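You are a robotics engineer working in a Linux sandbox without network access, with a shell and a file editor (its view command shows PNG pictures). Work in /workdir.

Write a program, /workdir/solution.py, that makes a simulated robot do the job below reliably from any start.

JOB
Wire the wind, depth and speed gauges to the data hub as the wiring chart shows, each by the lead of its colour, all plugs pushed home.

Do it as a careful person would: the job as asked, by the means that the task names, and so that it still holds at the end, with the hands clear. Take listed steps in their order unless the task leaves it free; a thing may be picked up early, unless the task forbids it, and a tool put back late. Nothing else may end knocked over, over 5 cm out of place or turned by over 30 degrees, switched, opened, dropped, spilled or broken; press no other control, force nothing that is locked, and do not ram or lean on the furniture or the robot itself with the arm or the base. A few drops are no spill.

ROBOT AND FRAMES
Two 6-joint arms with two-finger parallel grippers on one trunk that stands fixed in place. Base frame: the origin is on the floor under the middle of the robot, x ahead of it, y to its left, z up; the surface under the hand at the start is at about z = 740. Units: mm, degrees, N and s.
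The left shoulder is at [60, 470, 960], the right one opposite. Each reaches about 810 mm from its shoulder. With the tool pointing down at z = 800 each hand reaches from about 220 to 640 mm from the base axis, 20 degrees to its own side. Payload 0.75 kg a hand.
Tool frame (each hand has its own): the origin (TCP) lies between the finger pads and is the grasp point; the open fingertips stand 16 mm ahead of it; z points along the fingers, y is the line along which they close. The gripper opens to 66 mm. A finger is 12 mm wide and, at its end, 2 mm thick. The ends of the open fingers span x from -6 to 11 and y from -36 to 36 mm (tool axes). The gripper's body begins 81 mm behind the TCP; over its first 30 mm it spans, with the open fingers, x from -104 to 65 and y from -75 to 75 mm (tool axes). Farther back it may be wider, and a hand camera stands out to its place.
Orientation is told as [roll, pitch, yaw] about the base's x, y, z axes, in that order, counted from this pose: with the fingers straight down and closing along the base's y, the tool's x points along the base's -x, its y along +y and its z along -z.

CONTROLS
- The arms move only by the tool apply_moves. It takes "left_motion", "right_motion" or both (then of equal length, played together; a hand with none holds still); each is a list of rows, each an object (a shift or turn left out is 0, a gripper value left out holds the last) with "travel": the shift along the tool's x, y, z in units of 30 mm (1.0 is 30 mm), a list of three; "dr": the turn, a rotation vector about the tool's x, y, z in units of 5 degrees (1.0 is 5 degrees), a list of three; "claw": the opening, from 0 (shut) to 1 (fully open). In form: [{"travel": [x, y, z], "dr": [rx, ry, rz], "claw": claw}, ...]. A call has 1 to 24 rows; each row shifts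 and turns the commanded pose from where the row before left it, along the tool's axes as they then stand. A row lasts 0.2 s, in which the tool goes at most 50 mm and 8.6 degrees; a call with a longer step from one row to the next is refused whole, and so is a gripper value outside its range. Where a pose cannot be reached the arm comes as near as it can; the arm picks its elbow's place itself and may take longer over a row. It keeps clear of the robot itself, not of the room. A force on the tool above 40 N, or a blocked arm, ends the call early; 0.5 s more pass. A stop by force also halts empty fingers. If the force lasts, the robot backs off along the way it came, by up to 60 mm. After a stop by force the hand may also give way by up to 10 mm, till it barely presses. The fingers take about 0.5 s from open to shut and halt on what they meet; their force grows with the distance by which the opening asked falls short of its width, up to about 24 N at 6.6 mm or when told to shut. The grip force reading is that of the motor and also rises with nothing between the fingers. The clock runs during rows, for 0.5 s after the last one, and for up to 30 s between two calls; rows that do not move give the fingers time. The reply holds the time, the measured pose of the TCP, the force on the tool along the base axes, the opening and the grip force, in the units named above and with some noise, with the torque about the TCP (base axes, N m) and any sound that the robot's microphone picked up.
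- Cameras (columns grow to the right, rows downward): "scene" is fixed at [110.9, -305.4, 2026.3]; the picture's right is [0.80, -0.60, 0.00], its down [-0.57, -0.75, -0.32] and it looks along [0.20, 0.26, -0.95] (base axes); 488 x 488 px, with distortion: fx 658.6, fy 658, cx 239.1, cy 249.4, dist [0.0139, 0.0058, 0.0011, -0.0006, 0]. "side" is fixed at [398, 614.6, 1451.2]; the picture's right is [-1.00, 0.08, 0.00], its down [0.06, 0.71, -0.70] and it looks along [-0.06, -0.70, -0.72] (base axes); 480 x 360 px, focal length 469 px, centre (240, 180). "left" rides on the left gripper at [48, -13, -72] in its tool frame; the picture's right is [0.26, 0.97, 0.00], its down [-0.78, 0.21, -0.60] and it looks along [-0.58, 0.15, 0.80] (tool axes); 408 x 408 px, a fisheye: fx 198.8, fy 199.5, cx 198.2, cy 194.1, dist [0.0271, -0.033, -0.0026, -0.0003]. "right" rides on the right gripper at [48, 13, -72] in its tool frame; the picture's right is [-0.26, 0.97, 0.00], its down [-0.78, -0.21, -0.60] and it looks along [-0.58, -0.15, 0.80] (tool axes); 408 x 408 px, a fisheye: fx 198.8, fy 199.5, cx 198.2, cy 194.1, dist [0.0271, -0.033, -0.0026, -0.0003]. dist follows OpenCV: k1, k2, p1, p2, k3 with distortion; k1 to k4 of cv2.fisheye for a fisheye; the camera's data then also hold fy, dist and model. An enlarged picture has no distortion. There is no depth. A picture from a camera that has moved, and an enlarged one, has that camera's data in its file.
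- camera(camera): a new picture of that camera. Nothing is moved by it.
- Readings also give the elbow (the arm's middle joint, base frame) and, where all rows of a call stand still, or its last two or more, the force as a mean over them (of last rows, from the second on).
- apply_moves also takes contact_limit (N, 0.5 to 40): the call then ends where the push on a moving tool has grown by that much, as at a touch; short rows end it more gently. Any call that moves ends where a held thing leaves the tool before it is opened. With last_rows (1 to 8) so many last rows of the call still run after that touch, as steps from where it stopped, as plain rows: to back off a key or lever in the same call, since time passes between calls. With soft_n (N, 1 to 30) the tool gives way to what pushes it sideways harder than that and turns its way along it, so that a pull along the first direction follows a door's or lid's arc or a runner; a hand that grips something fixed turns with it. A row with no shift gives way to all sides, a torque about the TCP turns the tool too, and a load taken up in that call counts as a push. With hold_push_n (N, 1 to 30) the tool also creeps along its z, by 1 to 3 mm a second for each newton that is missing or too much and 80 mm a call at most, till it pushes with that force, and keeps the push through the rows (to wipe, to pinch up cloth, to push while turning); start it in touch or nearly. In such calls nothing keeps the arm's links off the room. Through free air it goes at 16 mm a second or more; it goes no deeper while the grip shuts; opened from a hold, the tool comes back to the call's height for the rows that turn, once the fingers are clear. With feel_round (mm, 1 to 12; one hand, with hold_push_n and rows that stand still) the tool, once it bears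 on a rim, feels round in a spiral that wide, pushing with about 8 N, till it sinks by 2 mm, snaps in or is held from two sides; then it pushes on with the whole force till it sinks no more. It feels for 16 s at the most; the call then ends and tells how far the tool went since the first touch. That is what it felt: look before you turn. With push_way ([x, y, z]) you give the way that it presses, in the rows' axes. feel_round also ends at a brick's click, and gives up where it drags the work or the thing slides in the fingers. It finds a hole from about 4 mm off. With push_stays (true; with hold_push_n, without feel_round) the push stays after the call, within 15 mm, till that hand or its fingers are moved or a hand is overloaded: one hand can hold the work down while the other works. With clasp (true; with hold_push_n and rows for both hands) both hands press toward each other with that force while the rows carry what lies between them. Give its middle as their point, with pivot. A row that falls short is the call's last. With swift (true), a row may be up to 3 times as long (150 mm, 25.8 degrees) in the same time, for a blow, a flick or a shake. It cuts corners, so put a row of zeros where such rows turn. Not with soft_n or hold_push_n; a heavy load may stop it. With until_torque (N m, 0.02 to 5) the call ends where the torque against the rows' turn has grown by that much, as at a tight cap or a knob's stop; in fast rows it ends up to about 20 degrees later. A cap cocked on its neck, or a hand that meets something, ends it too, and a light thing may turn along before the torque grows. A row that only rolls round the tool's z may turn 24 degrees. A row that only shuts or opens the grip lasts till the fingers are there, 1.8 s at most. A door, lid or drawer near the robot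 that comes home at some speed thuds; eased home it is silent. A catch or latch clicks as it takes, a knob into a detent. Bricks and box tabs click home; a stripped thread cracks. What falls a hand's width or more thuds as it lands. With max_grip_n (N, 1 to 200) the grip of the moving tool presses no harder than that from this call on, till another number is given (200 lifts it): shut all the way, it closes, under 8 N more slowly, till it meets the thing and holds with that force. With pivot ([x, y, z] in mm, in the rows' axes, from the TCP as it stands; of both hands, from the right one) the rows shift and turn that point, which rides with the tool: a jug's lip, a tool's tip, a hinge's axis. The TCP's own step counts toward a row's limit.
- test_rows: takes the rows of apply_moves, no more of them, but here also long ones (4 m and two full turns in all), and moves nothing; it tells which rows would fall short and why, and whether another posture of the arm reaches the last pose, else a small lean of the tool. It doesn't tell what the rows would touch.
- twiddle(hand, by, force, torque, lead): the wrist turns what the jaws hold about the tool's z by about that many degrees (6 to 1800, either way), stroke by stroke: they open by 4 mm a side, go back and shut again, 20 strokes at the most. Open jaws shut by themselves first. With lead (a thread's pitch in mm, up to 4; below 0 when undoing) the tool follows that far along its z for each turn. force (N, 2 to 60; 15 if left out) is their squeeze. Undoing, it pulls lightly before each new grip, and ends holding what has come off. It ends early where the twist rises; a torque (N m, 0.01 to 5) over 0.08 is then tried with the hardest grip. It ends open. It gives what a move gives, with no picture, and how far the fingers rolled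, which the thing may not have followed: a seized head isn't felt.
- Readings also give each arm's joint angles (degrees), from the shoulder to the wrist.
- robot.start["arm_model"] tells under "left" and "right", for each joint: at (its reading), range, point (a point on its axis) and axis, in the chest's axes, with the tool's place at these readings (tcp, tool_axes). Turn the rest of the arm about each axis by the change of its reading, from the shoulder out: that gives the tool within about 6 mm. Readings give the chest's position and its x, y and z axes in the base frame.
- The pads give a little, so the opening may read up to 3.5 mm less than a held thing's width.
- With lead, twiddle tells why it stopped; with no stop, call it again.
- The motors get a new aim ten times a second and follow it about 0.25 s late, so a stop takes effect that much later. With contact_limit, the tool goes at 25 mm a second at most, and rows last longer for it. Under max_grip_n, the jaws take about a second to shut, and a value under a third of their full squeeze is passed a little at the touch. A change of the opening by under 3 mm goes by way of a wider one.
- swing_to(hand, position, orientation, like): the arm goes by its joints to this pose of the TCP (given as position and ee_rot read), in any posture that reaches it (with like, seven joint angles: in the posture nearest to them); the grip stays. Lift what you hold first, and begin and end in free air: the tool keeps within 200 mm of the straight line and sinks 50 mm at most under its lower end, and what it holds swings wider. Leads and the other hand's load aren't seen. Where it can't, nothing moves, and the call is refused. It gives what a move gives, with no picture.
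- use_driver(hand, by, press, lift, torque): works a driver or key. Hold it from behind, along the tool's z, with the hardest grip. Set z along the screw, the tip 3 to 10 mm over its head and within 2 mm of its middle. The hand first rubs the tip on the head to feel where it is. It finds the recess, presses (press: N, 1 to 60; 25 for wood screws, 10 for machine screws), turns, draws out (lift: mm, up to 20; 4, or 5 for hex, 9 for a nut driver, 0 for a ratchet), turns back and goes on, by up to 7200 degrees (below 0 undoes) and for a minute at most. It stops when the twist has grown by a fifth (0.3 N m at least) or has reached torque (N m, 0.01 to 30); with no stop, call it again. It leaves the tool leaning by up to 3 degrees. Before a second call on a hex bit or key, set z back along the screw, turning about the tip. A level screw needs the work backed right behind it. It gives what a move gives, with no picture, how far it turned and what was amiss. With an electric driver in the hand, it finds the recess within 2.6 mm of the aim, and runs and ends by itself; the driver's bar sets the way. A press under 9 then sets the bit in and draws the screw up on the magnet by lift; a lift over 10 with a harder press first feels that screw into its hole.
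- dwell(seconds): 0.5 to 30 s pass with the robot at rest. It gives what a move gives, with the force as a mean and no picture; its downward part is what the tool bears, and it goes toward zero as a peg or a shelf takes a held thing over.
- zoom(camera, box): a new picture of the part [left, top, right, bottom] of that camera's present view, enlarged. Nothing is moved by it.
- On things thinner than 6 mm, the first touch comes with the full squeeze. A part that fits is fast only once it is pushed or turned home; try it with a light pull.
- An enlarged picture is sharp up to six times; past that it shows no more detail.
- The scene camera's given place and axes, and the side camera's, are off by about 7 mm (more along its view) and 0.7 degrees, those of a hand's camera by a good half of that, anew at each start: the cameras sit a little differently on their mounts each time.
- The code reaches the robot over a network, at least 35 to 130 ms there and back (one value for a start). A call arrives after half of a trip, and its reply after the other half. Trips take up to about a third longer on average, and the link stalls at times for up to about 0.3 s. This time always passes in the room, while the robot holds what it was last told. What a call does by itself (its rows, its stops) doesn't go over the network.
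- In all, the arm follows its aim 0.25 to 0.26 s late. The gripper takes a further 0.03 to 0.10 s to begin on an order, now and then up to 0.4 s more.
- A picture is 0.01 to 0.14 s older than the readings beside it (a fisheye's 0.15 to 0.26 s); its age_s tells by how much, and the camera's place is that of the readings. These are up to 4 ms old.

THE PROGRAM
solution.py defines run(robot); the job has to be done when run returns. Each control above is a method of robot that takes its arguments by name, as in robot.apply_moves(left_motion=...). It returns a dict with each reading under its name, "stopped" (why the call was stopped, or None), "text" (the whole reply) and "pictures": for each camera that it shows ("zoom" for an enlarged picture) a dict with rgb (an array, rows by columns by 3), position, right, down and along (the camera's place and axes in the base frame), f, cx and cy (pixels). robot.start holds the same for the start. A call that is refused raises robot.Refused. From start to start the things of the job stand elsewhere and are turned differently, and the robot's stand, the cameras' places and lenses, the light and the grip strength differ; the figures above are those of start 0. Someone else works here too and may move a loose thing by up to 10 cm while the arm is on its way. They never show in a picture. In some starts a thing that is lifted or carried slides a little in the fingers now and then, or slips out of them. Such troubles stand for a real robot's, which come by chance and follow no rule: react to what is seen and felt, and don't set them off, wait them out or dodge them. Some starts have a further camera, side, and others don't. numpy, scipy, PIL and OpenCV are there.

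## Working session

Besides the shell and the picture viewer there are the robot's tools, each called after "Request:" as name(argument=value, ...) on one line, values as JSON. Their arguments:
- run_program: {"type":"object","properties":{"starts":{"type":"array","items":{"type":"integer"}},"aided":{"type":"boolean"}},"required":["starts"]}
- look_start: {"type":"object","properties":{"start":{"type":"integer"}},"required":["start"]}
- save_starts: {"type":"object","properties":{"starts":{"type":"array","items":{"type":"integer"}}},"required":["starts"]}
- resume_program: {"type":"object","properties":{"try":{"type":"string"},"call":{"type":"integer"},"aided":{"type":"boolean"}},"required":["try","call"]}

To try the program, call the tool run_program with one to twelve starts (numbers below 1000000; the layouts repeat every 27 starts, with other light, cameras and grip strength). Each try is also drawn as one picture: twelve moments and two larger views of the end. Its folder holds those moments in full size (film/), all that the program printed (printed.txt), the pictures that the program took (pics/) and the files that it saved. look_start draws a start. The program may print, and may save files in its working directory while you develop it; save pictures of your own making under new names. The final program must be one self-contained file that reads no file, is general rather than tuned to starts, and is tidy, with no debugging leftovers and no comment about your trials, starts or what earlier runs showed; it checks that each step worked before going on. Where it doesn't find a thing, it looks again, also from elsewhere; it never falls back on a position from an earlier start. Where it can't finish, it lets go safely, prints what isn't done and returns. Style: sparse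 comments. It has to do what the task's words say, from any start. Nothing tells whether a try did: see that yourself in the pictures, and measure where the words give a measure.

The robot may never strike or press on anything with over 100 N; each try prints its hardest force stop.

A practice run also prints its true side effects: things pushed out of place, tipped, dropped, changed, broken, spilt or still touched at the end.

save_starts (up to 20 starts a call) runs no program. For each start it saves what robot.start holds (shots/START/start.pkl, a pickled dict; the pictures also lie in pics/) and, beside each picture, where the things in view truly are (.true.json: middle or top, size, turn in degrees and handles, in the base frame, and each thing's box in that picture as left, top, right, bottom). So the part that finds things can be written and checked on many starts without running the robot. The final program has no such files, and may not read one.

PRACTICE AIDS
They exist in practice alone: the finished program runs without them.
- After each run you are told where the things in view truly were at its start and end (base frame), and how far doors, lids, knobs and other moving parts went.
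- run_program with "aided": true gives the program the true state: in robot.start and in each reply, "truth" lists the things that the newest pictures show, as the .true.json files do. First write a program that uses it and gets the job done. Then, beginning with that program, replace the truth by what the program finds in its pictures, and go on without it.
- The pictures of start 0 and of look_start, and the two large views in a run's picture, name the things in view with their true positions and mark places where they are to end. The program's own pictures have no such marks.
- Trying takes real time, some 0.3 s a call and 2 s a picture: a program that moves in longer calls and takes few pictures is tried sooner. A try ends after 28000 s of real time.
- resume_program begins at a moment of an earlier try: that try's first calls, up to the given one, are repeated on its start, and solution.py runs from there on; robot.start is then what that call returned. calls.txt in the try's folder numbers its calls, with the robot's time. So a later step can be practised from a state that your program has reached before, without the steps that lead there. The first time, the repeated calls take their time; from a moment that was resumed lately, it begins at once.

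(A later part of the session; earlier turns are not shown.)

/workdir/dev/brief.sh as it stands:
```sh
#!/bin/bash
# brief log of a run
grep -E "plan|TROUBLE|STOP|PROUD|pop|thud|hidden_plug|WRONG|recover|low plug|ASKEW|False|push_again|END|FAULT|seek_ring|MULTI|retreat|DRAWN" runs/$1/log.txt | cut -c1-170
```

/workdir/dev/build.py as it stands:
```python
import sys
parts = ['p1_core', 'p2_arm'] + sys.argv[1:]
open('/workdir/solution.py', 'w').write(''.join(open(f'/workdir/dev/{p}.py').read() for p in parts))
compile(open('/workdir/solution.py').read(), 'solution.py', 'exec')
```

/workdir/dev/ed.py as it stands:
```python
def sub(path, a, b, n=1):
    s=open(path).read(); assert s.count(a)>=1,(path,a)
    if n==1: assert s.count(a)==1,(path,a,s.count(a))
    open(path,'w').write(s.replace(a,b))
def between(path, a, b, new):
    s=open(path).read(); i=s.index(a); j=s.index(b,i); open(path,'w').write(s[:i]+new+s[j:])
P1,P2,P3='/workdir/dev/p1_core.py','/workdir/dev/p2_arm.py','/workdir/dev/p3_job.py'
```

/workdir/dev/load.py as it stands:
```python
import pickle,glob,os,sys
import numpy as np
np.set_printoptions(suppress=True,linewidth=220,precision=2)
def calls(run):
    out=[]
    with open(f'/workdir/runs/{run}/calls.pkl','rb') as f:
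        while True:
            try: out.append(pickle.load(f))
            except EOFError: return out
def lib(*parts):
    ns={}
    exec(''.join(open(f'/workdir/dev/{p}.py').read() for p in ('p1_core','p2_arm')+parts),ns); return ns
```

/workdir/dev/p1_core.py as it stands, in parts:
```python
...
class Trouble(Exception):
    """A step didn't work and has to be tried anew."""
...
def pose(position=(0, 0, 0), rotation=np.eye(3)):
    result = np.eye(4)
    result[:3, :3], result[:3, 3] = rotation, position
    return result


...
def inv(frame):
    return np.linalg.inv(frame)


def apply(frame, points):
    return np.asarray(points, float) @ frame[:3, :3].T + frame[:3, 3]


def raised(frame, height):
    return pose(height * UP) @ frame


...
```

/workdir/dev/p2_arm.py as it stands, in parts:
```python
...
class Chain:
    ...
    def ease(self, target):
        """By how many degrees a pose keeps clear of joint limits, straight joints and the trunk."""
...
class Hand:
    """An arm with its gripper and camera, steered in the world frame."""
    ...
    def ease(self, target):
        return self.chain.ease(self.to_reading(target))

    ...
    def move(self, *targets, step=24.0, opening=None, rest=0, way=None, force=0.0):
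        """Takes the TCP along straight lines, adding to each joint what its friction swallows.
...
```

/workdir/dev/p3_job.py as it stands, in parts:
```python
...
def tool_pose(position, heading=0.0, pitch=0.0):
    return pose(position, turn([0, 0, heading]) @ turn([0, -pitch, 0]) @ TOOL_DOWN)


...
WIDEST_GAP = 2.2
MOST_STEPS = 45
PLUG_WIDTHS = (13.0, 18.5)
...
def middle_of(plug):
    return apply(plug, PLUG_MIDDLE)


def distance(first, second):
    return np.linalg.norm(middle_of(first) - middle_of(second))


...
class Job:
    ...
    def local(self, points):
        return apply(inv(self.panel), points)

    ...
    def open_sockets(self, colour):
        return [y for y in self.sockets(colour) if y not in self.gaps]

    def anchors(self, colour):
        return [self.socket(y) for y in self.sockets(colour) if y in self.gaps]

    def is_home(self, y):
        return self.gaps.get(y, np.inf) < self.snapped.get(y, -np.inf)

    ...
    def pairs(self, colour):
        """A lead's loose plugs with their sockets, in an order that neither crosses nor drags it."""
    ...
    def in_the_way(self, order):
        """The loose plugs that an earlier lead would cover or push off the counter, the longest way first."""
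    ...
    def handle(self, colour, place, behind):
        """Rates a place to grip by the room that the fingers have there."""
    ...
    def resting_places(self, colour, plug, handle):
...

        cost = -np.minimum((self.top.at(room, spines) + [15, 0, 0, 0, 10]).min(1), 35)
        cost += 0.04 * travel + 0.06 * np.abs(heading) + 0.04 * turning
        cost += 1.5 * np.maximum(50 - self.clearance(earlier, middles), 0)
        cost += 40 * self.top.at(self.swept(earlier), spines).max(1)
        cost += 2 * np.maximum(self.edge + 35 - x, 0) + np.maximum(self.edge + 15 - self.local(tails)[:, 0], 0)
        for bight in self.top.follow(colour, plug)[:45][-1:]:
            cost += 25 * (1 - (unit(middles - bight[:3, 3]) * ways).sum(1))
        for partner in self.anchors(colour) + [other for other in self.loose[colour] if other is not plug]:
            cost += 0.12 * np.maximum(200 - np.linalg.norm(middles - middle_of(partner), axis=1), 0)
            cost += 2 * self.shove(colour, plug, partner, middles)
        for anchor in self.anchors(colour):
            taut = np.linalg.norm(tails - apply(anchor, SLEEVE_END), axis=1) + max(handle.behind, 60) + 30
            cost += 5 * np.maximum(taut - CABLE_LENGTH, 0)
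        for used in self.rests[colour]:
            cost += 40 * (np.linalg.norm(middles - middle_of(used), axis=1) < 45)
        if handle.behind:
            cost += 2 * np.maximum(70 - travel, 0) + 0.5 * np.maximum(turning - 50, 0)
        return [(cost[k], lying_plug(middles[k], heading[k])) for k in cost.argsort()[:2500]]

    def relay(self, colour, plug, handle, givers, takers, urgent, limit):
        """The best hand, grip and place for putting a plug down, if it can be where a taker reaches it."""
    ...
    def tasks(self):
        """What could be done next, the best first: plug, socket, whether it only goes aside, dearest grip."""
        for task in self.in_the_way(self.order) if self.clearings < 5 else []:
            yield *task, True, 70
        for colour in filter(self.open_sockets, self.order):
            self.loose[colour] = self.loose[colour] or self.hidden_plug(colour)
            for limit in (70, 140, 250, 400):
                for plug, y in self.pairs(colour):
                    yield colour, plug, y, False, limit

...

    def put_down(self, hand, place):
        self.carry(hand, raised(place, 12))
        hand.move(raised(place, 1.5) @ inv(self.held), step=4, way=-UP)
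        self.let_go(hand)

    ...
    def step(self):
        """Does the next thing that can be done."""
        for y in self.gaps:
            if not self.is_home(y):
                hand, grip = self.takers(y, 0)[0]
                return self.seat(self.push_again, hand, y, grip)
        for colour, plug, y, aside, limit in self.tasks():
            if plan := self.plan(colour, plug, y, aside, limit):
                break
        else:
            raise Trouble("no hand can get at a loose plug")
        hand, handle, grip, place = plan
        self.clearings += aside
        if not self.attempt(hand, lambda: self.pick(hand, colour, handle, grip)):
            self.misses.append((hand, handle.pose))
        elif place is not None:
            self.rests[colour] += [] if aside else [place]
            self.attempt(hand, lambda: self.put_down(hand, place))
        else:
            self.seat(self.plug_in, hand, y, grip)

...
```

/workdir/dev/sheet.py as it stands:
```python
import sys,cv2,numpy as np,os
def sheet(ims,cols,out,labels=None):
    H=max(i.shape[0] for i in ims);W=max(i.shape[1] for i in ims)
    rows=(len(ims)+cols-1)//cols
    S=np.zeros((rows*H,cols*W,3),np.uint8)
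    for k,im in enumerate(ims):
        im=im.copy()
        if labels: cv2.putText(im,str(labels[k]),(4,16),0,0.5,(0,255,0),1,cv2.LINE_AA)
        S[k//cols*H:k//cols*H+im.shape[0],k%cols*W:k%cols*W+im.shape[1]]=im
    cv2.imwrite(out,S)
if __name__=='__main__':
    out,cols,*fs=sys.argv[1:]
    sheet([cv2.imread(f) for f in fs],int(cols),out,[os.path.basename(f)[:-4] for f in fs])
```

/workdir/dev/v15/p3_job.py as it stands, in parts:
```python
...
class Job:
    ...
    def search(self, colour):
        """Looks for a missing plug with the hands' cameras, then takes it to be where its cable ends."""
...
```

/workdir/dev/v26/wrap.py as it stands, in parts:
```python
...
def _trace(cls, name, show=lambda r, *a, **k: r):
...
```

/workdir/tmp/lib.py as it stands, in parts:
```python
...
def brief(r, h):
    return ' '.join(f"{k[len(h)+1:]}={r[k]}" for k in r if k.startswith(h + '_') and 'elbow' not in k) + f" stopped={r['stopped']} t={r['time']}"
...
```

View /workdir/tmp/s.png

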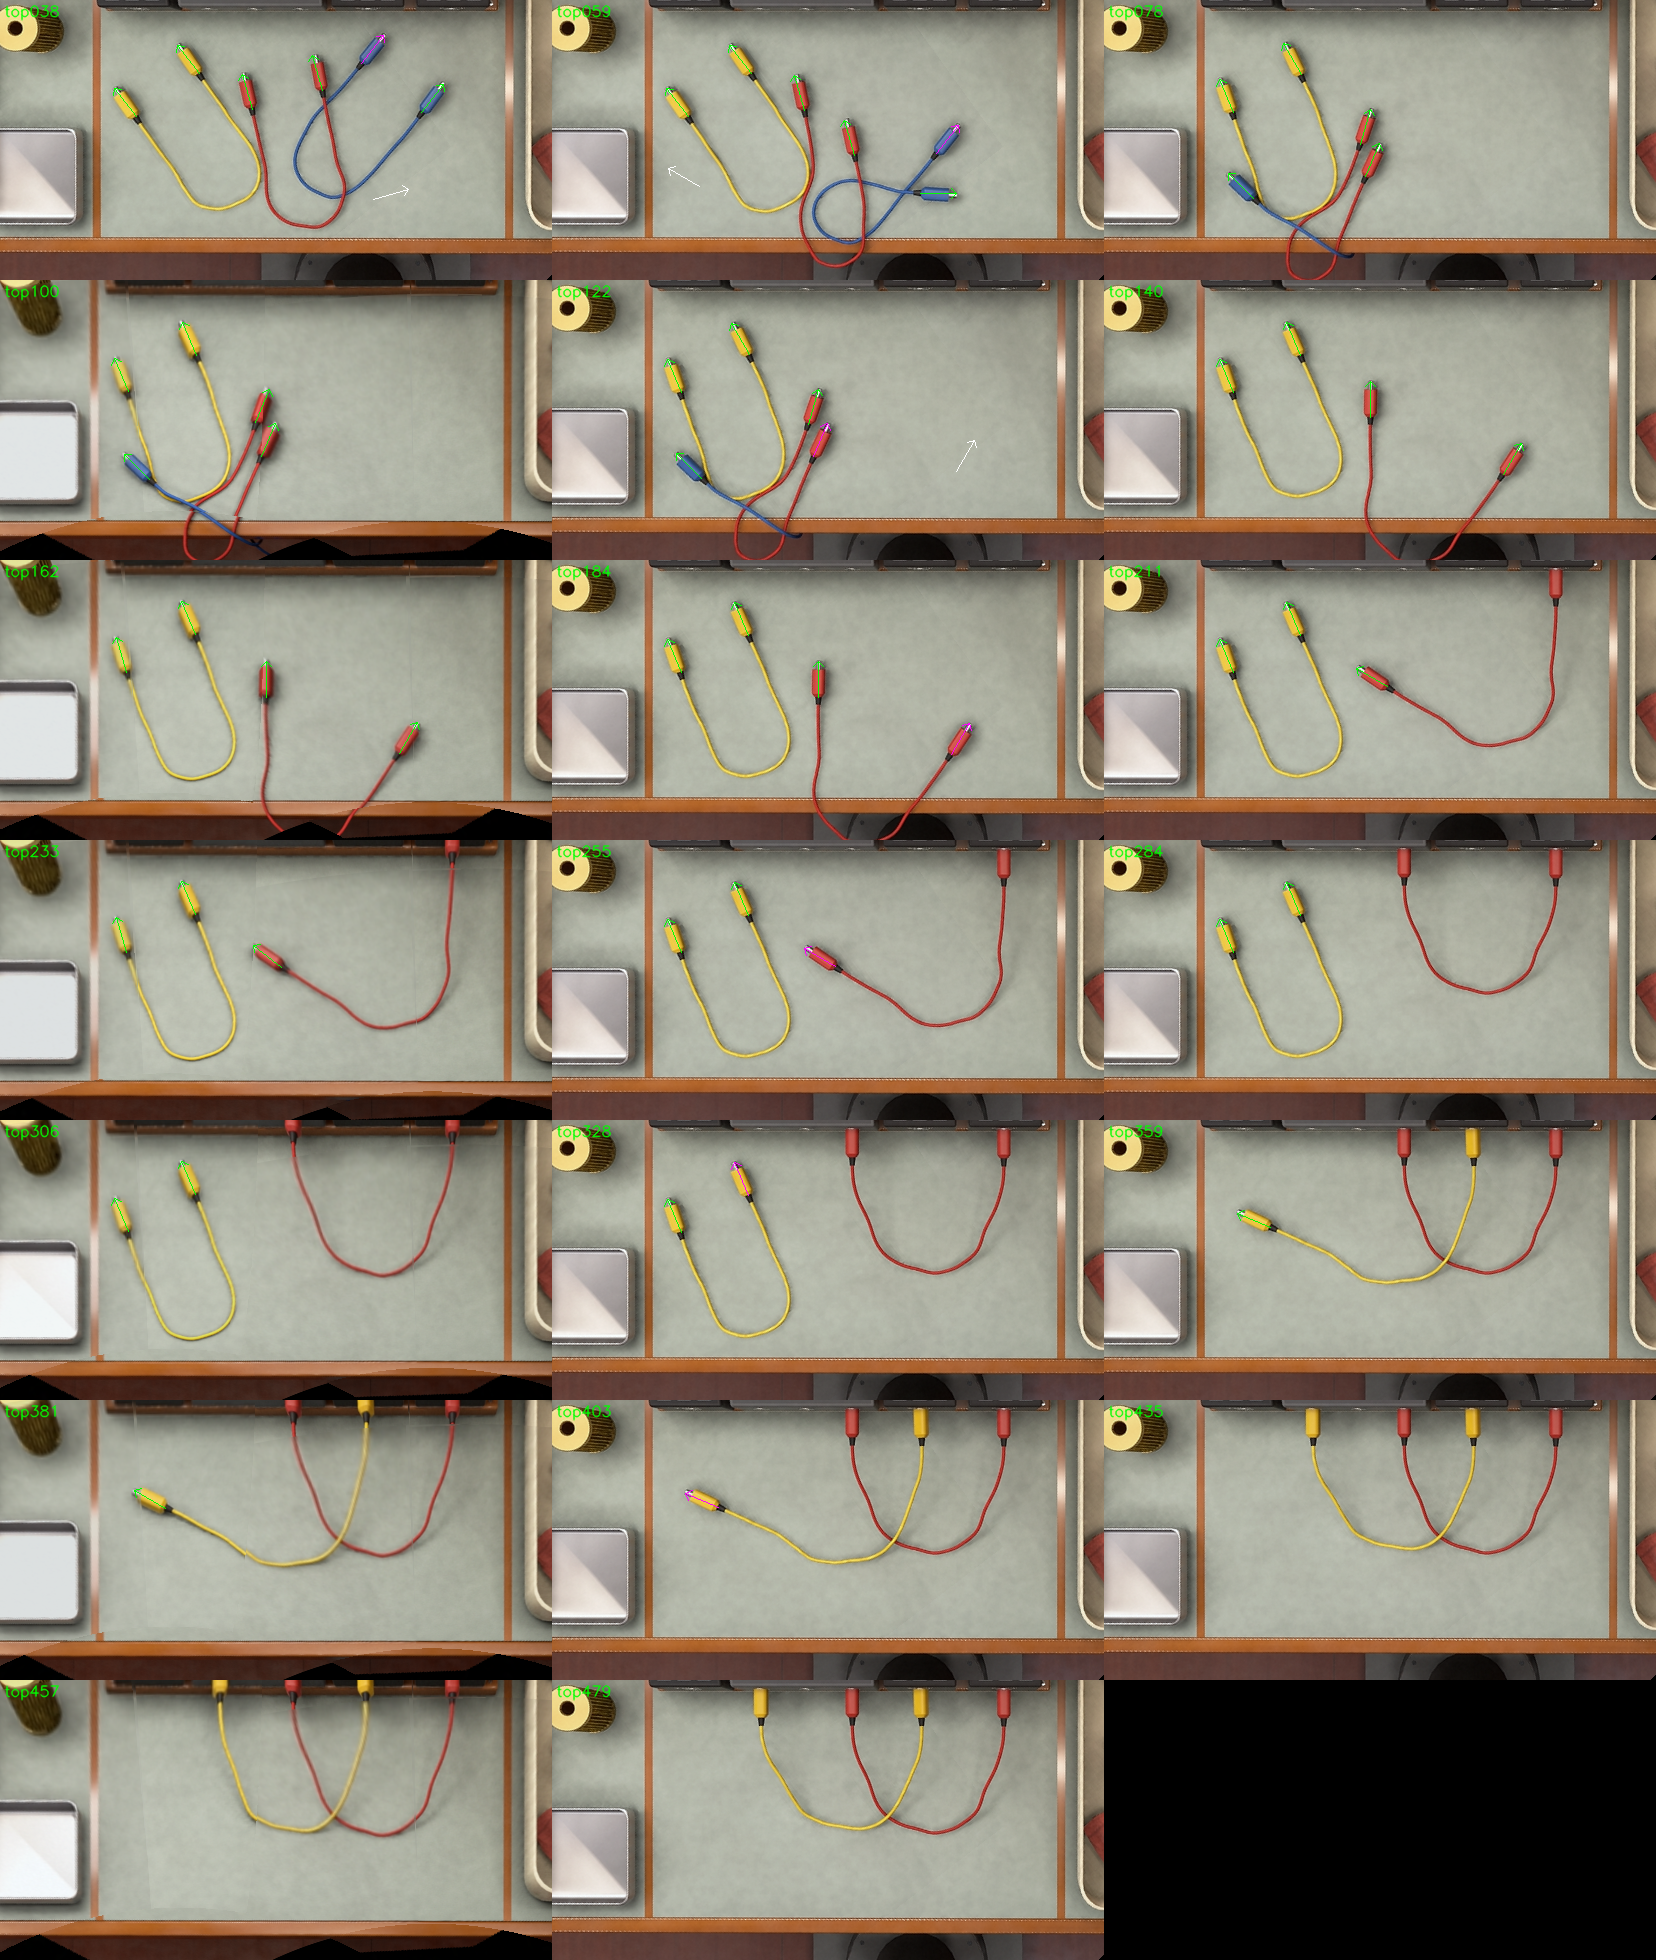

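```bash
cd /workdir && cat > dev/risk.py <<'E'
import re,glob,sys,numpy as np
pat=sys.argv[1:] or ['029','033','035','036']
rows=[]
for f in sorted(sum((glob.glob(f'/workdir/runs/{p}_*/log.txt') for p in pat),[])):
    stock=None; pend=None; ev=[]
    for l in open(f):
        if '] take_stock' in l:
            s={}
            for c,ps in re.findall(r' ([byr]):((?:\([^)]*\))+)',l):
                s[c]=[tuple(map(float,m)) for m in re.findall(r'\((-?\d+),(-?\d+) h(-?\d+)\)',ps)]
            miss=int(re.search(r' z\d+ (-?\d+)',l).group(1))
            if ev and ev[-1][0]=='s': ev.pop()
            ev.append(('s',s,miss))
        m=re.search(r'\] plan (\w)\w* \((-?\d+),(-?\d+) h(-?\d+)\) -> (\S+): (.*)',l)
        if m: ev.append(('p',m.group(1),tuple(map(float,m.groups()[1:4])),m.group(6),float(m.group(5))))
    for a,p,b in zip(ev,ev[1:],ev[2:]):
        if p[0]!='p' or a[0]!='s' or b[0]!='s': continue
        c,pl=p[1],p[2]
        part=[q for q in a[1].get(c,[]) if q!=pl]
        m=re.search(r'RELAY to \((-?\d+),(-?\d+) h(-?\d+)\)',p[3])
        to=tuple(map(float,m.groups())) if m else (-17,p[4],0)
        flip=None
        if part:
            q=part[0]; left=np.array([-np.sin(np.radians(q[2])),np.cos(np.radians(q[2]))])
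            flip=((np.array(pl[:2])-q[:2])@left)*((np.array(to[:2])-q[:2])@left)<0
        minx=lambda s:min([q[0] for ps in s.values() for q in ps],default=0)
        rows.append((f.split('/')[3],c,pl,to,part,flip,'ASIDE' in p[3],bool(m),minx(a[1]),minx(b[1]),b[2],b[1]))
print(len(rows),'moves; relays',sum(r[7] for r in rows),'aside',sum(r[6] for r in rows),'flips',sum(bool(r[5]) for r in rows),'relay flips',sum(bool(r[5]) and r[7] for r in rows))
fm=lambda p:'(%d,%d h%d)'%p
for r in rows:
    if (r[5] and r[7]) or (r[9]<-238 and r[9]<r[8]-3) or r[10]>0 and r[0][:3] not in('033',):
        print(r[0][:3],r[0][9:],r[1],fm(r[2]),'->',fm(r[3]),'partner',*map(fm,r[4]),'FLIP' if r[5] else '','ASIDE' if r[6] else '','minx',r[8],r[9],'MISS' if r[10] else '','now',*map(fm,r[11].get(r[1],[])))
E
python3 dev/risk.py; cat dev/replay.py
```

```text
"""python3 dev/replay.py RUN : runs solution.py against the recorded replies of a run (in tmp/rp)."""
import sys,os,pickle,shutil
sys.path.insert(0,'/workdir/dev')
from load import calls
import numpy as np
run=sys.argv[1]; C=calls(run); n=run.split('start')[1]
def flat(kw):
    out=[]
    for k in sorted(kw):
        v=kw[k]
        if k.endswith('motion'): out+= [x for r in v for x in r.get('travel',[])+r.get('dr',[])]
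        elif k=='box': out+=v
    return np.array(out,float)
class R:
    class Refused(Exception): pass
    def __init__(s):
        p=f'/workdir/runs/{run}/start.pkl'
        s.start=pickle.load(open(p if os.path.exists(p) else f'/workdir/shots/{n}/start.pkl','rb')); s.k=0
    def __getattr__(s,name):
        def call(**kw):
            for k in range(s.k,len(C)):
                nm,k2,r=C[k]
                if nm==name and sorted(k2)==sorted(kw) and k2.get('camera')==kw.get('camera'):
                    a,b=flat(kw),flat(k2)
                    if a.shape==b.shape and (not len(a) or np.abs(a-b).max()<(3 if name=='zoom' else 0.1)):
                        s.k=k+1; return r
            print('replay ends at',s.k,name); sys.exit()
        return call
d=f'/workdir/tmp/rp/{run}'; shutil.rmtree(d,ignore_errors=True); os.makedirs(d); os.chdir(d)
ns={'__name__':'sol'}; exec(open('/workdir/solution.py').read(),ns); ns['run'](R())Traceback (most recent call last):
  File "/workdir/dev/risk.py", line 11, in <module>
    miss=int(re.search(r' z\d+ (-?\d+)',l).group(1))
             ^^^^^^^^^^^^^^^^^^^^^^^^^^^^^^^^^^^
AttributeError: 'NoneType' object has no attribute 'group'
```

```bash
cd /workdir && sed -i "s/miss=int(re.search(r' z\\\\d+ (-?\\\\d+)',l).group(1))/mm=re.search(r' z\\\\d+ (-?\\\\d+)',l); miss=int(mm.group(1)) if mm else 0/" dev/risk.py && python3 dev/risk.py; grep -h take_stock runs/029_*/log.txt | head -2
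```

```text
417 moves; relays 167 aside 83 flips 5 relay flips 3
029 21 b (-232,-171 h60) -> (-17,0 h0) partner (-235,-94 h45)   minx -235.0 -245.0  now (-245,45 h82)
029 23 b (-122,-140 h30) -> (-260,-25 h90) partner (-75,-224 h30)  ASIDE minx -132.0 -257.0  now (-74,-223 h15) (-257,-34 h83)
029 23 b (-191,-261 h-22) -> (-70,-10 h15) partner (-260,-35 h53)   minx -260.0 -266.0  now (-70,-13 h30) (-266,-1 h83)
033 0 b (-130,-245 h22) -> (-150,35 h45) partner (-216,-152 h45) FLIP  minx -216.0 -175.0  now (-150,27 h45) (-175,-79 h-23)
033 203 b (-175,-149 h23) -> (-240,65 h60) partner (-136,-238 h23)  ASIDE minx -175.0 -241.0  now (-241,56 h60) (-134,-234 h-22)
033 220 b (-138,-138 h8) -> (-250,-85 h91) partner (-134,-234 h8)  ASIDE minx -138.0 -241.0  now (-134,-235 h16) (-241,-85 h61)
033 8 r (-111,74 h60) -> (-17,-55 h0) partner (-56,-221 h-30)   minx -235.0 -246.0  now (-56,-221 h-30)
035 1001 b (-70,-269 h14) -> (-220,65 h74) partner (-198,-135 h44) FLIP  minx -198.0 -215.0  now (-215,64 h67) (-188,-54 h-61)
035 1009 b (-126,-162 h7) -> (-250,155 h75) partner (-109,-258 h7)  ASIDE minx -150.0 -248.0  now (-248,155 h82) (-136,-190 h-53)
035 1011 r (-122,-60 h-7) -> (-17,-237 h0) partner (-95,-4 h-22)   minx -226.0 -242.0  now (-75,-5 h45)
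036 1012 b (-51,-139 h-37) -> (-230,-160 h-75) partner (-112,-214 h-37) FLIP ASIDE minx -118.0 -227.0  now (-227,-154 h-90) (-164,-167 h-37)
036 1012 b (-164,-167 h-37) -> (-210,155 h60) partner (-227,-154 h-90)  ASIDE minx -227.0 -221.0 MISS now (-221,150 h45)
036 1012 r (-190,-10 h-22) -> (-210,-190 h-30) partner (-149,-1 h-15)   minx -221.0 -214.0 MISS now (-214,-184 h-30) (-140,-9 h0)
036 1012 r (-214,-184 h-30) -> (-17,-237 h0) partner (-140,-9 h0)   minx -214.0 -135.0 MISS now (-135,-15 h60)
036 1012 r (-135,-15 h60) -> (-17,-55 h0) partner   minx -135.0 -110.0 MISS now
036 1012 y (-64,86 h23) -> (-17,-137 h0) partner (-110,170 h23)   minx -110.0 -112.0 MISS now (-112,132 h68)
036 1012 y (-112,132 h68) -> (-17,55 h0) partner   minx -112.0 0 MISS now
036 1013 b (-184,-266 h-7) -> (-100,-25 h15) partner (-231,-75 h45)   minx -231.0 -240.0  now (-240,-14 h60) (-106,-31 h38)
036 1019 b (-51,-207 h-30) -> (-240,-70 h75) partner (-100,-290 h-30)  ASIDE minx -119.0 -246.0  now (-103,-289 h-7) (-246,-79 h75)
036 1019 b (-103,-289 h-7) -> (-80,-25 h15) partner (-246,-79 h75)   minx -246.0 -260.0  now (-260,-37 h83) (-85,-26 h38)
036 1022 b (-122,-140 h30) -> (-250,-25 h75) partner (-75,-224 h30)  ASIDE minx -134.0 -251.0  now (-75,-222 h8) (-251,-35 h75)
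036 1022 b (-187,-262 h-22) -> (-70,-10 h15) partner (-252,-35 h53)   minx -252.0 -259.0  now (-72,-11 h38) (-259,4 h83)
[ 58   70] take_stock b:(-124,-231 h16)(-146,-140 h16) r:(-106,-36 h31)(-55,-117 h31) y:(-109,64 h-7)(-94,159 h-7) gaps {} z1172 True
[ 96  126] take_stock b:(-231,-34 h53)(-123,-231 h8) r:(-108,-38 h31)(-54,-117 h31) y:(-110,64 h-7)(-93,158 h-7) gaps {} z1170 True
```

```bash
cd /workdir && mkdir -p dev/v34 && cp dev/p1_core.py dev/p2_arm.py dev/p3_job.py dev/v34/ && cat > tmp/e.py <<'E'
import sys; sys.path.insert(0,'dev')
from ed import *
sub(P3,'''        for partner in self.anchors(colour) + [other for other in self.loose[colour] if other is not plug]:
''','''        loose_ends = [other for other in self.loose[colour] if other is not plug]
        for partner in loose_ends:
            crossed = apply(inv(partner), middles)[:, 1] * apply(inv(partner), middle_of(plug))[1] < 0
            cost += 30 * crossed
        for partner in self.anchors(colour) + loose_ends:
''')
sub(P3,'''        for task in self.in_the_way(self.order) if self.clearings < 5 else []:
            yield *task, True, 70
        for colour in filter(self.open_sockets, self.order):
''','''        # A plug that doesn't show may hang over the counter's edge, so its lead is made fast first.
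        hanging = [colour for colour in self.order if len(self.loose[colour]) < len(self.open_sockets(colour))]
        for task in self.in_the_way(self.order) if self.clearings < 5 and not hanging else []:
            yield *task, True, 70
        for colour in filter(self.open_sockets, sorted(self.order, key=lambda colour: colour not in hanging)):
''')
E
python3 tmp/e.py; python3 dev/build.py p3_job wrap wrap2; (python3 dev/replay.py 036_start1012 & python3 dev/replay.py 035_start1001; wait); grep -h "\] plan" tmp/rp/036_start1012/log.txt tmp/rp/035_start1001/log.txt
```

```text
replay ends at 50 apply_moves
calls 50 troubles 0
replay ends at 220 apply_moves
calls 220 troubles 0
[ 38   51] plan blue (-51,-139 h-37) -> 137.5: left pitch 25 ASIDE RELAY to (-200,170 h75)
[ 38   52] plan blue (-46,-128 h-1) -> 137.5: right pitch 15 ASIDE RELAY to (-230,-145 h89)
[ 57   95] plan blue (-52,-225 h22) -> 0.0: right pitch 15 ASIDE RELAY to (-70,-265 h14)
[ 74  130] plan red (-142,-118 h-16) -> -237.5: right pitch 25 roll 0
[100  177] plan red (-100,-39 h29) -> -55.0: left pitch 25 roll -10
[133  235] plan yellow (-159,28 h-16) -> -137.5: left pitch 15 RELAY to (-190,-70 h-61)
[150  268] plan yellow (-186,-60 h-53) -> -137.5: right pitch 25 roll 0
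[179  319] plan yellow (-124,111 h59) -> 55.0: left pitch 25 roll 0
[211  373] plan blue (-70,-269 h14) -> 0.0: right pitch 15 RELAY to (-100,-40 h14)
```

```bash
cd /workdir && python3 - <<'E'
import pickle
s=pickle.load(open('runs/036_start1012/start.pkl','rb'))
import json,numpy as np
am=json.loads(json.dumps(s['arm_model'],default=lambda a:np.asarray(a).tolist()))
open('dev/resume.py','w').write(f'''

_AM = {am!r}
_CAMS = {list(s['pictures'])!r}
_run1 = run
def run(robot):
    class R:
        Refused = robot.Refused
        def __getattr__(s, n): return getattr(robot, n)
    r = R()
    start = dict(robot.dwell(seconds=0.5))
    start['pictures'] = {{n: robot.camera(camera=n)['pictures'][n] for n in _CAMS}}
    start['arm_model'] = robot.start.get('arm_model', _AM)
    print('arm model given', 'arm_model' in robot.start)
    r.start = start
    _run1(r)
''')
E
python3 dev/build.py p3_job wrap wrap2 resume; sed -n 76,80p runs/036_start1012/calls.txt
```

```text
76 131.2 s apply_moves
77 131.3 s zoom
78 131.5 s zoom
79 141.2 s apply_moves
80 141.3 s camera
```

Request:
resume_program(try="036_start1012", call=78)

```text
start 1012: the program ran to its end; ended at 3891 s after 2626 calls; force stops 3, the hardest at 54 N; side effects: none; picture: runs/037_start1012/film.png
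truly, at the start (base frame, mm): yellow lead middle [341.0, 165.0, 743.0]; yellow plug middle [407.0, 268.0, 748.0], turned -56.0 degrees; yellow plug middle [461.0, 189.0, 748.0], turned -56.0 degrees; red lead middle [322.0, 49.0, 744.0]; red plug middle [422.0, 117.0, 748.0], turned -77.0 degrees; red plug middle [444.0, 28.0, 748.0], turned -79.0 degrees; blue lead middle [357.0, -2.0, 743.0]; blue plug middle [474.0, -37.0, 748.0], turned -129.0 degrees; blue plug middle [414.0, -112.0, 748.0], turned -126.0 degrees; scrap tray middle [320.0, 385.0, 752.0], turned -90.0 degrees; red t-shirt middle [365.0, -359.0, 767.0], its own corners (two of the hem, then the upper outer ends) [[393.0, -372.0, 746.0], [404.0, -349.0, 746.0], [354.0, -267.0, 745.0], [458.0, -435.0, 745.0]], the middle of its top edge [351.0, -403.0, 745.0], 25% lying open; new filter element middle [500.0, 378.0, 776.0], turned -90.0 degrees; washing basket middle [488.0, -348.0, 765.0], turned -90.0 degrees; yellow t-shirt middle [593.0, -342.0, 778.0], its own corners (two of the hem, then the upper outer ends) [[610.0, -320.0, 745.0], [602.0, -371.0, 746.0], [630.0, -424.0, 745.0], [543.0, -294.0, 745.0]], the middle of its top edge [596.0, -371.0, 811.0], 18% lying open; wiring chart middle [724.0, 93.0, 873.0], turned -93.0 degrees
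truly, at the end (base frame, mm): yellow lead middle [369.0, 16.0, 753.0]; yellow plug middle [410.0, 164.0, 748.0], turned -34.0 degrees; yellow plug middle [507.0, -36.0, 781.0], turned -89.0 degrees; red lead middle [404.0, -44.0, 760.0]; red plug middle [508.0, 47.0, 782.0], turned -90.0 degrees; red plug middle [508.0, -135.0, 782.0], turned -90.0 degrees; blue lead middle [341.0, 254.0, 782.0]; blue plug middle [191.0, 268.0, 676.0], turned -16.0 degrees; blue plug middle [508.0, 240.0, 783.0], turned -57.0 degrees; tee bolt middle [419.0, 607.0, 807.0], turned -140.0 degrees; clogged filter element middle [305.0, 585.0, 776.0], turned -90.0 degrees; red t-shirt middle [365.0, -359.0, 767.0], its own corners (two of the hem, then the upper outer ends) [[393.0, -372.0, 746.0], [404.0, -349.0, 746.0], [354.0, -267.0, 745.0], [458.0, -435.0, 745.0]], the middle of its top edge [351.0, -403.0, 745.0], 25% lying open; scrap tray middle [333.0, 373.0, 752.0], turned -88.0 degrees; new filter element middle [500.0, 378.0, 776.0], turned -90.0 degrees; washing basket middle [488.0, -348.0, 765.0], turned -90.0 degrees; yellow t-shirt middle [593.0, -342.0, 778.0], its own corners (two of the hem, then the upper outer ends) [[610.0, -320.0, 745.0], [602.0, -371.0, 746.0], [630.0, -424.0, 745.0], [543.0, -294.0, 745.0]], the middle of its top edge [596.0, -371.0, 811.0], 18% lying open
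arm model given True
Not done: the yellow lead isn't home in the hub.
Not done: the blue lead isn't home in the hub.
calls 2621 troubles 72
```

```bash
cd /workdir; bash dev/brief.sh 037_start1012 | cut -c1-150 | head -70; cd runs/037_start1012; ls dbg/top* | wc -l; python3 ../../dev/sheet.py ../../tmp/s.png 3 $(ls dbg/top???.png | head -18)
```

```text
[ 80  231] plan blue (-221,150 h45) -> 137.5: left pitch 25 cost 20 open 22 roll 0
[ 93  265] sight ring 0.77 tip [-44.8   4.2  -8.2] apex [-16.   -0.3  -5.4] pitch 25.0 shift [ 12.7 -12.2  -2.7] tilt [ 2.9 -1.8 -2.6] MULTI first 0.1
[156  349] hidden_plug blue ['(-334,86 h-162)']
[156  349] plan blue (-334,86 h-162) -> 0.0: left pitch 0 CABLE51 cost 36 open 16 RELAY to (-205,222 h-133)
[166  389]    STOP stopped in row 20 (left hand): the force on the tool passed its limit at 44 N (the readings are from after the stop); the commanded
[166  389] put_down TROUBLE the left hand was stopped: stopped in row 20 (left hand): the force on the tool passed its limit at 44 N (the readings are
[167  390]    STOP stopped in row 5 (left hand): the force on the tool passed its limit at 54 N (the readings are from after the stop); the commanded 
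[167  390] recover TROUBLE the left hand was stopped: stopped in row 5 (left hand): the force on the tool passed its limit at 54 N (the readings are f
[217  456] hidden_plug blue ['(-333,176 h-180)']
[217  456] plan blue (-333,176 h-180) -> 0.0: left pitch 15 CABLE41 cost 35 open 16 RELAY to (-199,189 h-175)
[220  482] locate_cable TROUBLE the blue cable isn't where it was
[220  482] pick TROUBLE the blue cable isn't where it was
[223  486] recover 
[271  550] hidden_plug blue ['(-333,176 h-180)']
[271  550] plan blue (-333,176 h-180) -> 0.0: left pitch 0 flip CABLE91 cost 41 open 16 RELAY to (-149,193 h-175)
[273  570] locate_cable TROUBLE the blue cable isn't where it was
[273  570] pick TROUBLE the blue cable isn't where it was
[276  574] recover 
[323  632] hidden_plug blue ['(-333,176 h-180)']
[323  632] plan blue (-333,176 h-180) -> 0.0: left pitch 0 flip CABLE141 cost 47 open 16 RELAY to (-100,198 h-175)
[325  652] locate_cable TROUBLE the blue cable isn't where it was
[325  652] pick TROUBLE the blue cable isn't where it was
[328  656] recover 
[375  714] hidden_plug blue ['(-333,176 h-180)']
[375  714] plan blue (-333,176 h-180) -> 0.0: left pitch 20 flip CABLE251 cost 60 open 16 RELAY to (0,151 h176)
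[377  738] locate_cable TROUBLE the blue cable isn't where it was
[377  738] pick TROUBLE the blue cable isn't where it was
[380  742] recover 
[427  799] hidden_plug blue ['(-333,176 h-180)']
[427  799] plan NONE blue (-333,176 h-180) -> 0.0 False 70
[427  799] plan blue (-333,176 h-180) -> 0.0: left pitch 15 CABLE41 cost 35 open 16 RELAY to (-199,189 h-175)
[430  826] locate_cable TROUBLE the blue cable isn't where it was
[430  826] pick TROUBLE the blue cable isn't where it was
[433  830] recover 
[481  894] hidden_plug blue ['(-333,176 h-180)']
[481  894] plan NONE blue (-333,176 h-180) -> 0.0 False 70
[481  894] plan blue (-333,176 h-180) -> 0.0: left pitch 15 CABLE41 cost 35 open 16 RELAY to (-199,189 h-175)
[484  920] locate_cable TROUBLE the blue cable isn't where it was
[484  920] pick TROUBLE the blue cable isn't where it was
[487  924] recover 
[535  988] hidden_plug blue ['(-333,176 h-180)']
[535  988] plan NONE blue (-333,176 h-180) -> 0.0 False 70
[535  988] plan blue (-333,176 h-180) -> 0.0: left pitch 0 flip CABLE91 cost 41 open 16 RELAY to (-149,193 h-175)
[537 1010] locate_cable TROUBLE the blue cable isn't where it was
[537 1010] pick TROUBLE the blue cable isn't where it was
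[540 1013] recover 
[587 1070] hidden_plug blue ['(-333,176 h-180)']
[587 1070] plan NONE blue (-333,176 h-180) -> 0.0 False 70
[587 1070] plan blue (-333,176 h-180) -> 0.0: left pitch 0 flip CABLE91 cost 41 open 16 RELAY to (-149,193 h-175)
[589 1090] locate_cable TROUBLE the blue cable isn't where it was
[589 1090] pick TROUBLE the blue cable isn't where it was
[592 1094] recover 
[639 1150] hidden_plug blue ['(-333,176 h-180)']
[639 1150] plan NONE blue (-333,176 h-180) -> 0.0 False 70
[639 1150] plan blue (-333,176 h-180) -> 0.0: left pitch 0 flip CABLE141 cost 47 open 16 RELAY to (-100,198 h-175)
[641 1168] locate_cable TROUBLE the blue cable isn't where it was
[641 1168] pick TROUBLE the blue cable isn't where it was
[644 1172] recover 
[691 1226] hidden_plug blue ['(-333,176 h-180)']
[691 1226] plan NONE blue (-333,176 h-180) -> 0.0 False 70
[691 1226] plan blue (-333,176 h-180) -> 0.0: left pitch 0 flip CABLE141 cost 47 open 16 RELAY to (-100,198 h-175)
[693 1244] locate_cable TROUBLE the blue cable isn't where it was
[693 1244] pick TROUBLE the blue cable isn't where it was
[696 1248] recover 
[743 1302] hidden_plug blue ['(-333,176 h-180)']
[743 1302] plan NONE blue (-333,176 h-180) -> 0.0 False 70
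[743 1302] plan blue (-333,176 h-180) -> 0.0: left pitch 0 flip CABLE211 cost 55 open 16 RELAY to (-106,21 h146)
[745 1324] locate_cable TROUBLE the blue cable isn't where it was
[745 1324] pick TROUBLE the blue cable isn't where it was
[748 1327] recover 
138
```

View /workdir/tmp/s.png

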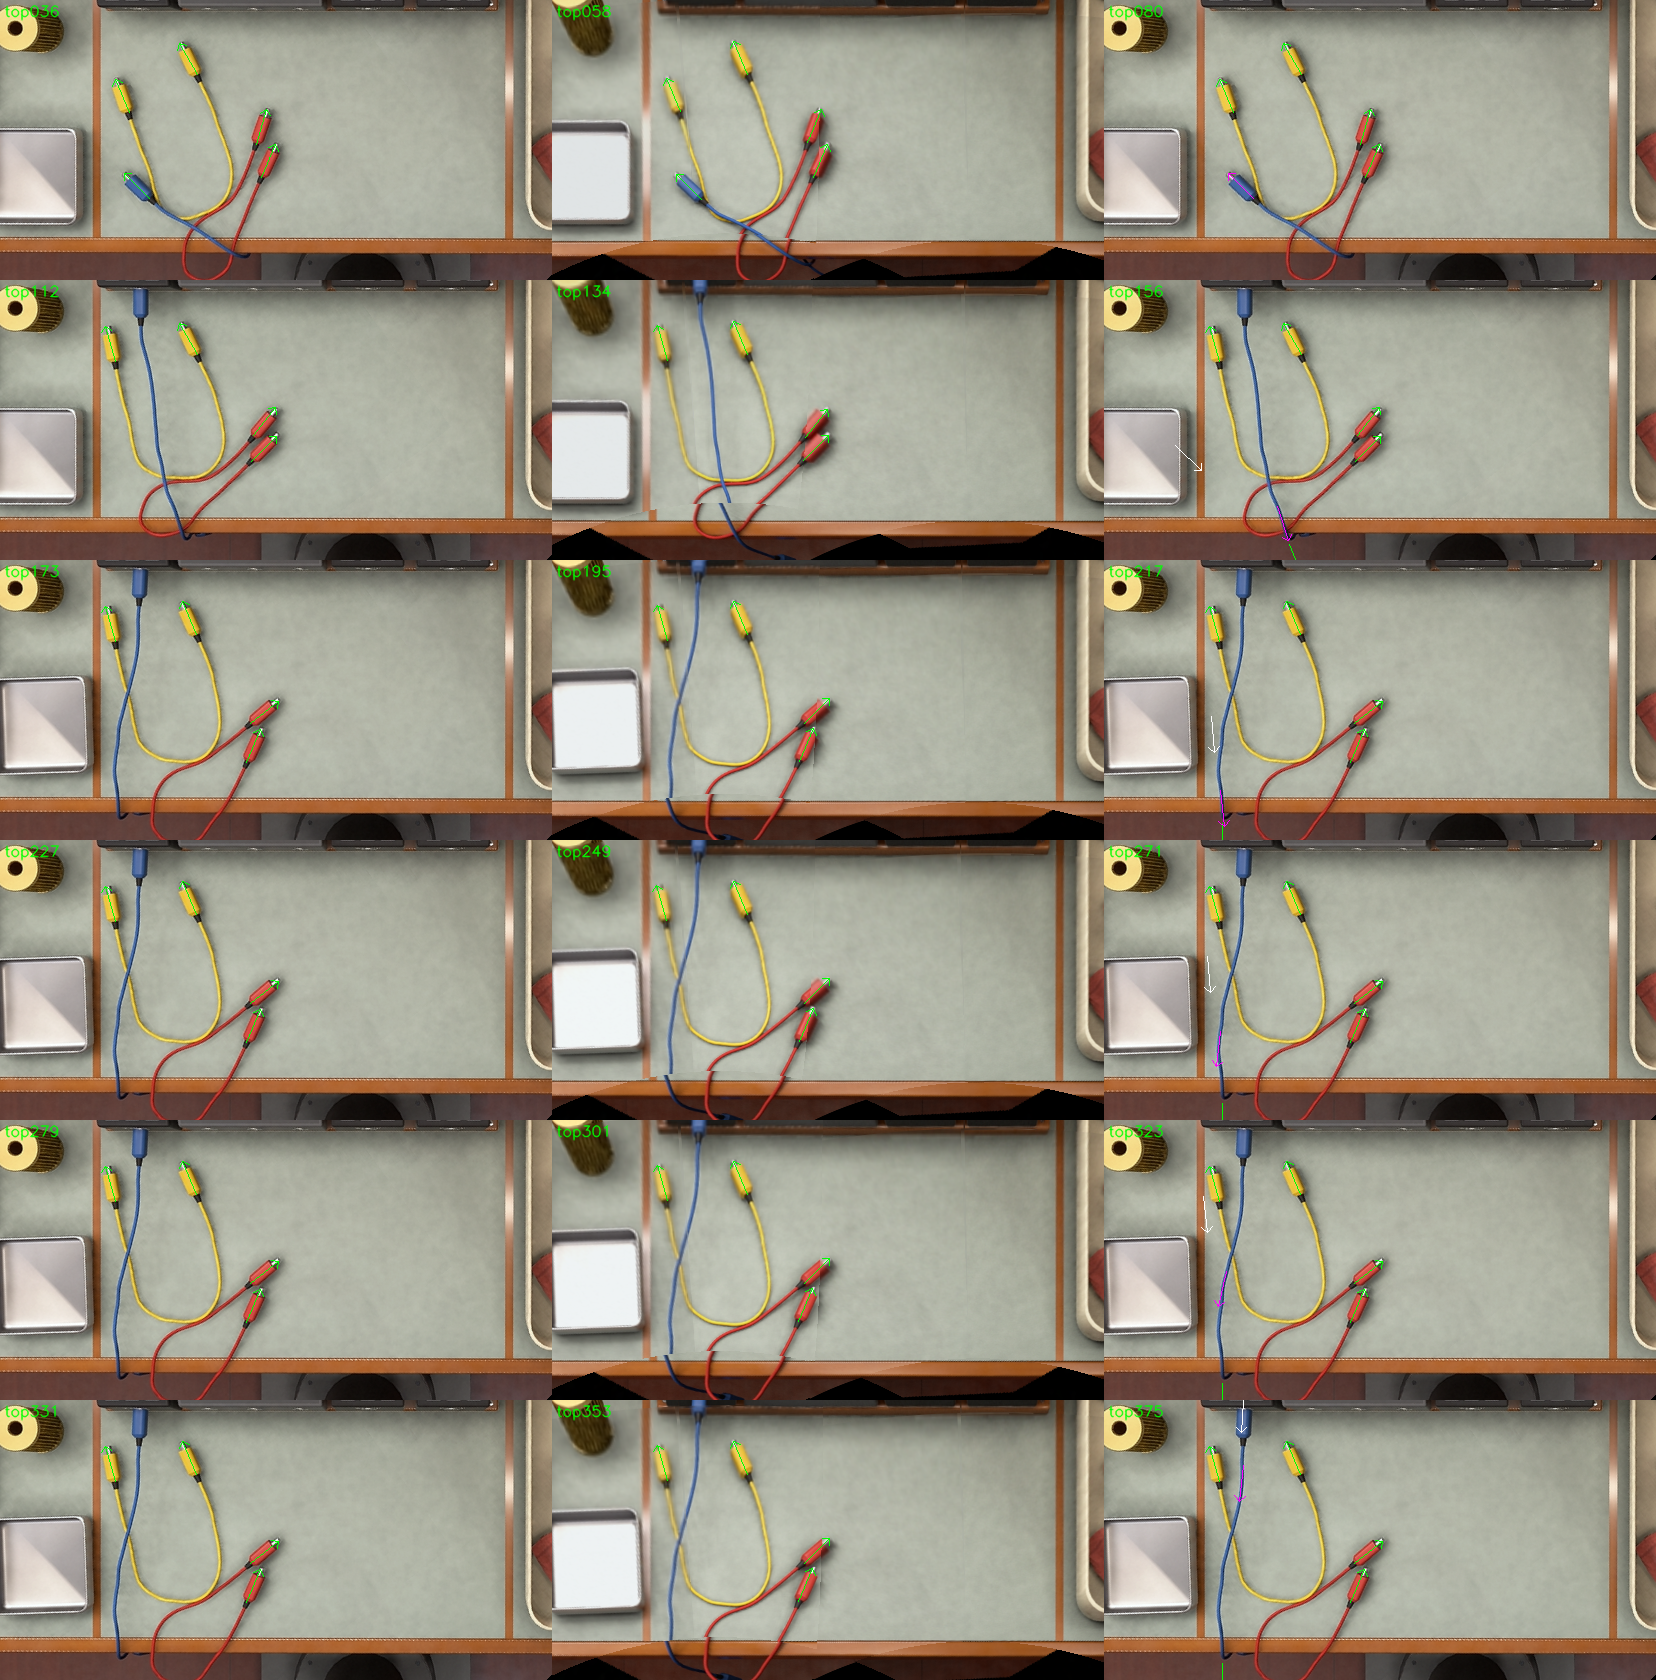

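```bash
cd /workdir && cat > tmp/q2.py <<'E'
import sys; sys.path.insert(0,'dev')
from load import *
L=lib('p3_job'); globals().update(L)
class R: start=pickle.load(open('runs/036_start1012/start.pkl','rb'))
for side in('left','right'):
    h=Hand(R,side)
    print(side,h.chain.limits.T.tolist())
    for x,z,p in((-30,370,45),(-30,370,60),(-50,390,55),(-70,400,50),(-30,400,65)):
        print(x,z,p,[ (y,round(h.ease(pose([525,y,782])@tool_pose([x,0,z],pitch=p)))) for y in range(-200,281,40)])
E
python3 tmp/q2.py
```

```text
left [[-175.0, 175.0], [-104.0, 70.0], [2.0, 178.0], [-175.0, 175.0], [-105.0, 126.0], [-175.0, 175.0]]
-30 370 45 [(-200, -90), (-160, -90), (-120, -90), (-80, -90), (-40, -90), (0, -90), (40, -90), (80, -2), (120, 15), (160, 26), (200, 35), (240, 42), (280, 39)]
-30 370 60 [(-200, -90), (-160, -90), (-120, -90), (-80, -90), (-40, -90), (0, -90), (40, 5), (80, 21), (120, 33), (160, 37), (200, 32), (240, 28), (280, 24)]
-50 390 55 [(-200, -90), (-160, -90), (-120, -90), (-80, -90), (-40, -90), (0, -90), (40, -6), (80, 14), (120, 27), (160, 37), (200, 40), (240, 36), (280, 32)]
-70 400 50 [(-200, -90), (-160, -90), (-120, -90), (-80, -90), (-40, -90), (0, -90), (40, -22), (80, 8), (120, 22), (160, 32), (200, 41), (240, 43), (280, 40)]
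-30 400 65 [(-200, -90), (-160, -90), (-120, -90), (-80, -90), (-40, -90), (0, -90), (40, 3), (80, 19), (120, 31), (160, 37), (200, 33), (240, 28), (280, 24)]
right [[-175.0, 175.0], [-104.0, 70.0], [2.0, 178.0], [-175.0, 175.0], [-105.0, 126.0], [-175.0, 175.0]]
-30 370 45 [(-200, 35), (-160, 26), (-120, 15), (-80, -1), (-40, -90), (0, -90), (40, -90), (80, -90), (120, -90), (160, -90), (200, -90), (240, -90), (280, -90)]
-30 370 60 [(-200, 32), (-160, 37), (-120, 33), (-80, 21), (-40, 6), (0, -90), (40, -90), (80, -90), (120, -90), (160, -90), (200, -90), (240, -90), (280, -90)]
-50 390 55 [(-200, 40), (-160, 37), (-120, 27), (-80, 14), (-40, -6), (0, -90), (40, -90), (80, -90), (120, -90), (160, -90), (200, -90), (240, -90), (280, -90)]
-70 400 50 [(-200, 41), (-160, 32), (-120, 22), (-80, 8), (-40, -21), (0, -90), (40, -90), (80, -90), (120, -90), (160, -90), (200, -90), (240, -90), (280, -90)]
-30 400 65 [(-200, 33), (-160, 37), (-120, 31), (-80, 19), (-40, 3), (0, -90), (40, -90), (80, -90), (120, -90), (160, -90), (200, -90), (240, -90), (280, -90)]
```

```bash
cd /workdir && cat > tmp/e.py <<'E'
import sys; sys.path.insert(0,'dev')
from ed import *
between(P3,'''        # A plug that doesn't show may hang over''','''            self.loose[colour] = self.loose[colour] or''','''        for colour, limit in product(filter(self.hangs, self.order), (70, 250)):
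            yield colour, *self.pairs(colour)[0], True, limit
        for task in self.in_the_way(self.order) if self.clearings < 5 else []:
            yield *task, True, 70
        for colour in filter(self.open_sockets, self.order):
''')
sub(P3,'''    def is_home(self, y):''','''    def hangs(self, colour):
        """Whether a loose lead shows only one plug; the other may hang over the counter's edge."""
        return len(self.loose[colour]) == 1 and not self.anchors(colour)

    def is_home(self, y):''')
sub(P3,'''    def put_down(self, hand, place):
''','''    def hoist(self, hand, goal):
        """Lifts a lead by the held plug till its other end dangles over the counter, well to the side of the goal."""
        tops = [self.panel @ tool_pose([-70, y, 380], pitch=55) for y in range(-260, 171, 20)]
        top = max(tops, key=lambda top: (min(hand.ease(top), 5), distance(top, goal)))
        hand.move(raised(hand.pose, 50), top, step=15, rest=5)

    def put_down(self, hand, colour, place):
        if self.hangs(colour):
            self.hoist(hand, place)
''')
sub(P3,"self.put_down(hand, place))","self.put_down(hand, colour, place))")
sub(P3,"MOST_STEPS = 45","MOST_STEPS = 36")
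sub(P3,'''        if handle.behind:
            cost += 2 * np.maximum(70 - travel, 0) + 0.5 * np.maximum(turning - 50, 0)
''','''        if handle.behind:
            cost += 2 * np.maximum(70 - travel, 0) + 0.5 * np.maximum(turning - 50, 0)
            fingers = self.local(middles - handle.behind * ways)
            cost[(fingers[:, 0] > -60) | (fingers[:, 1] < y.min() - 15) | (fingers[:, 1] > y.max() + 15)] = np.inf
''')
open('/workdir/dev/wrap2.py','a').write('''
_trace(Job, 'hoist', lambda r, j, h, g: f"HOIST {j.local(h.pose[:3, 3])}")
_st0 = Job.step
def _st(j):
    if _STATE['calls'] > 900: raise Trouble('dev cap on calls')
    return _st0(j)
Job.step = _st
''')
sub('/workdir/dev/brief.sh','|retreat','|retreat|HOIST')
E
python3 tmp/e.py; python3 dev/build.py p3_job wrap wrap2 resume
```

```text
(no output)
```

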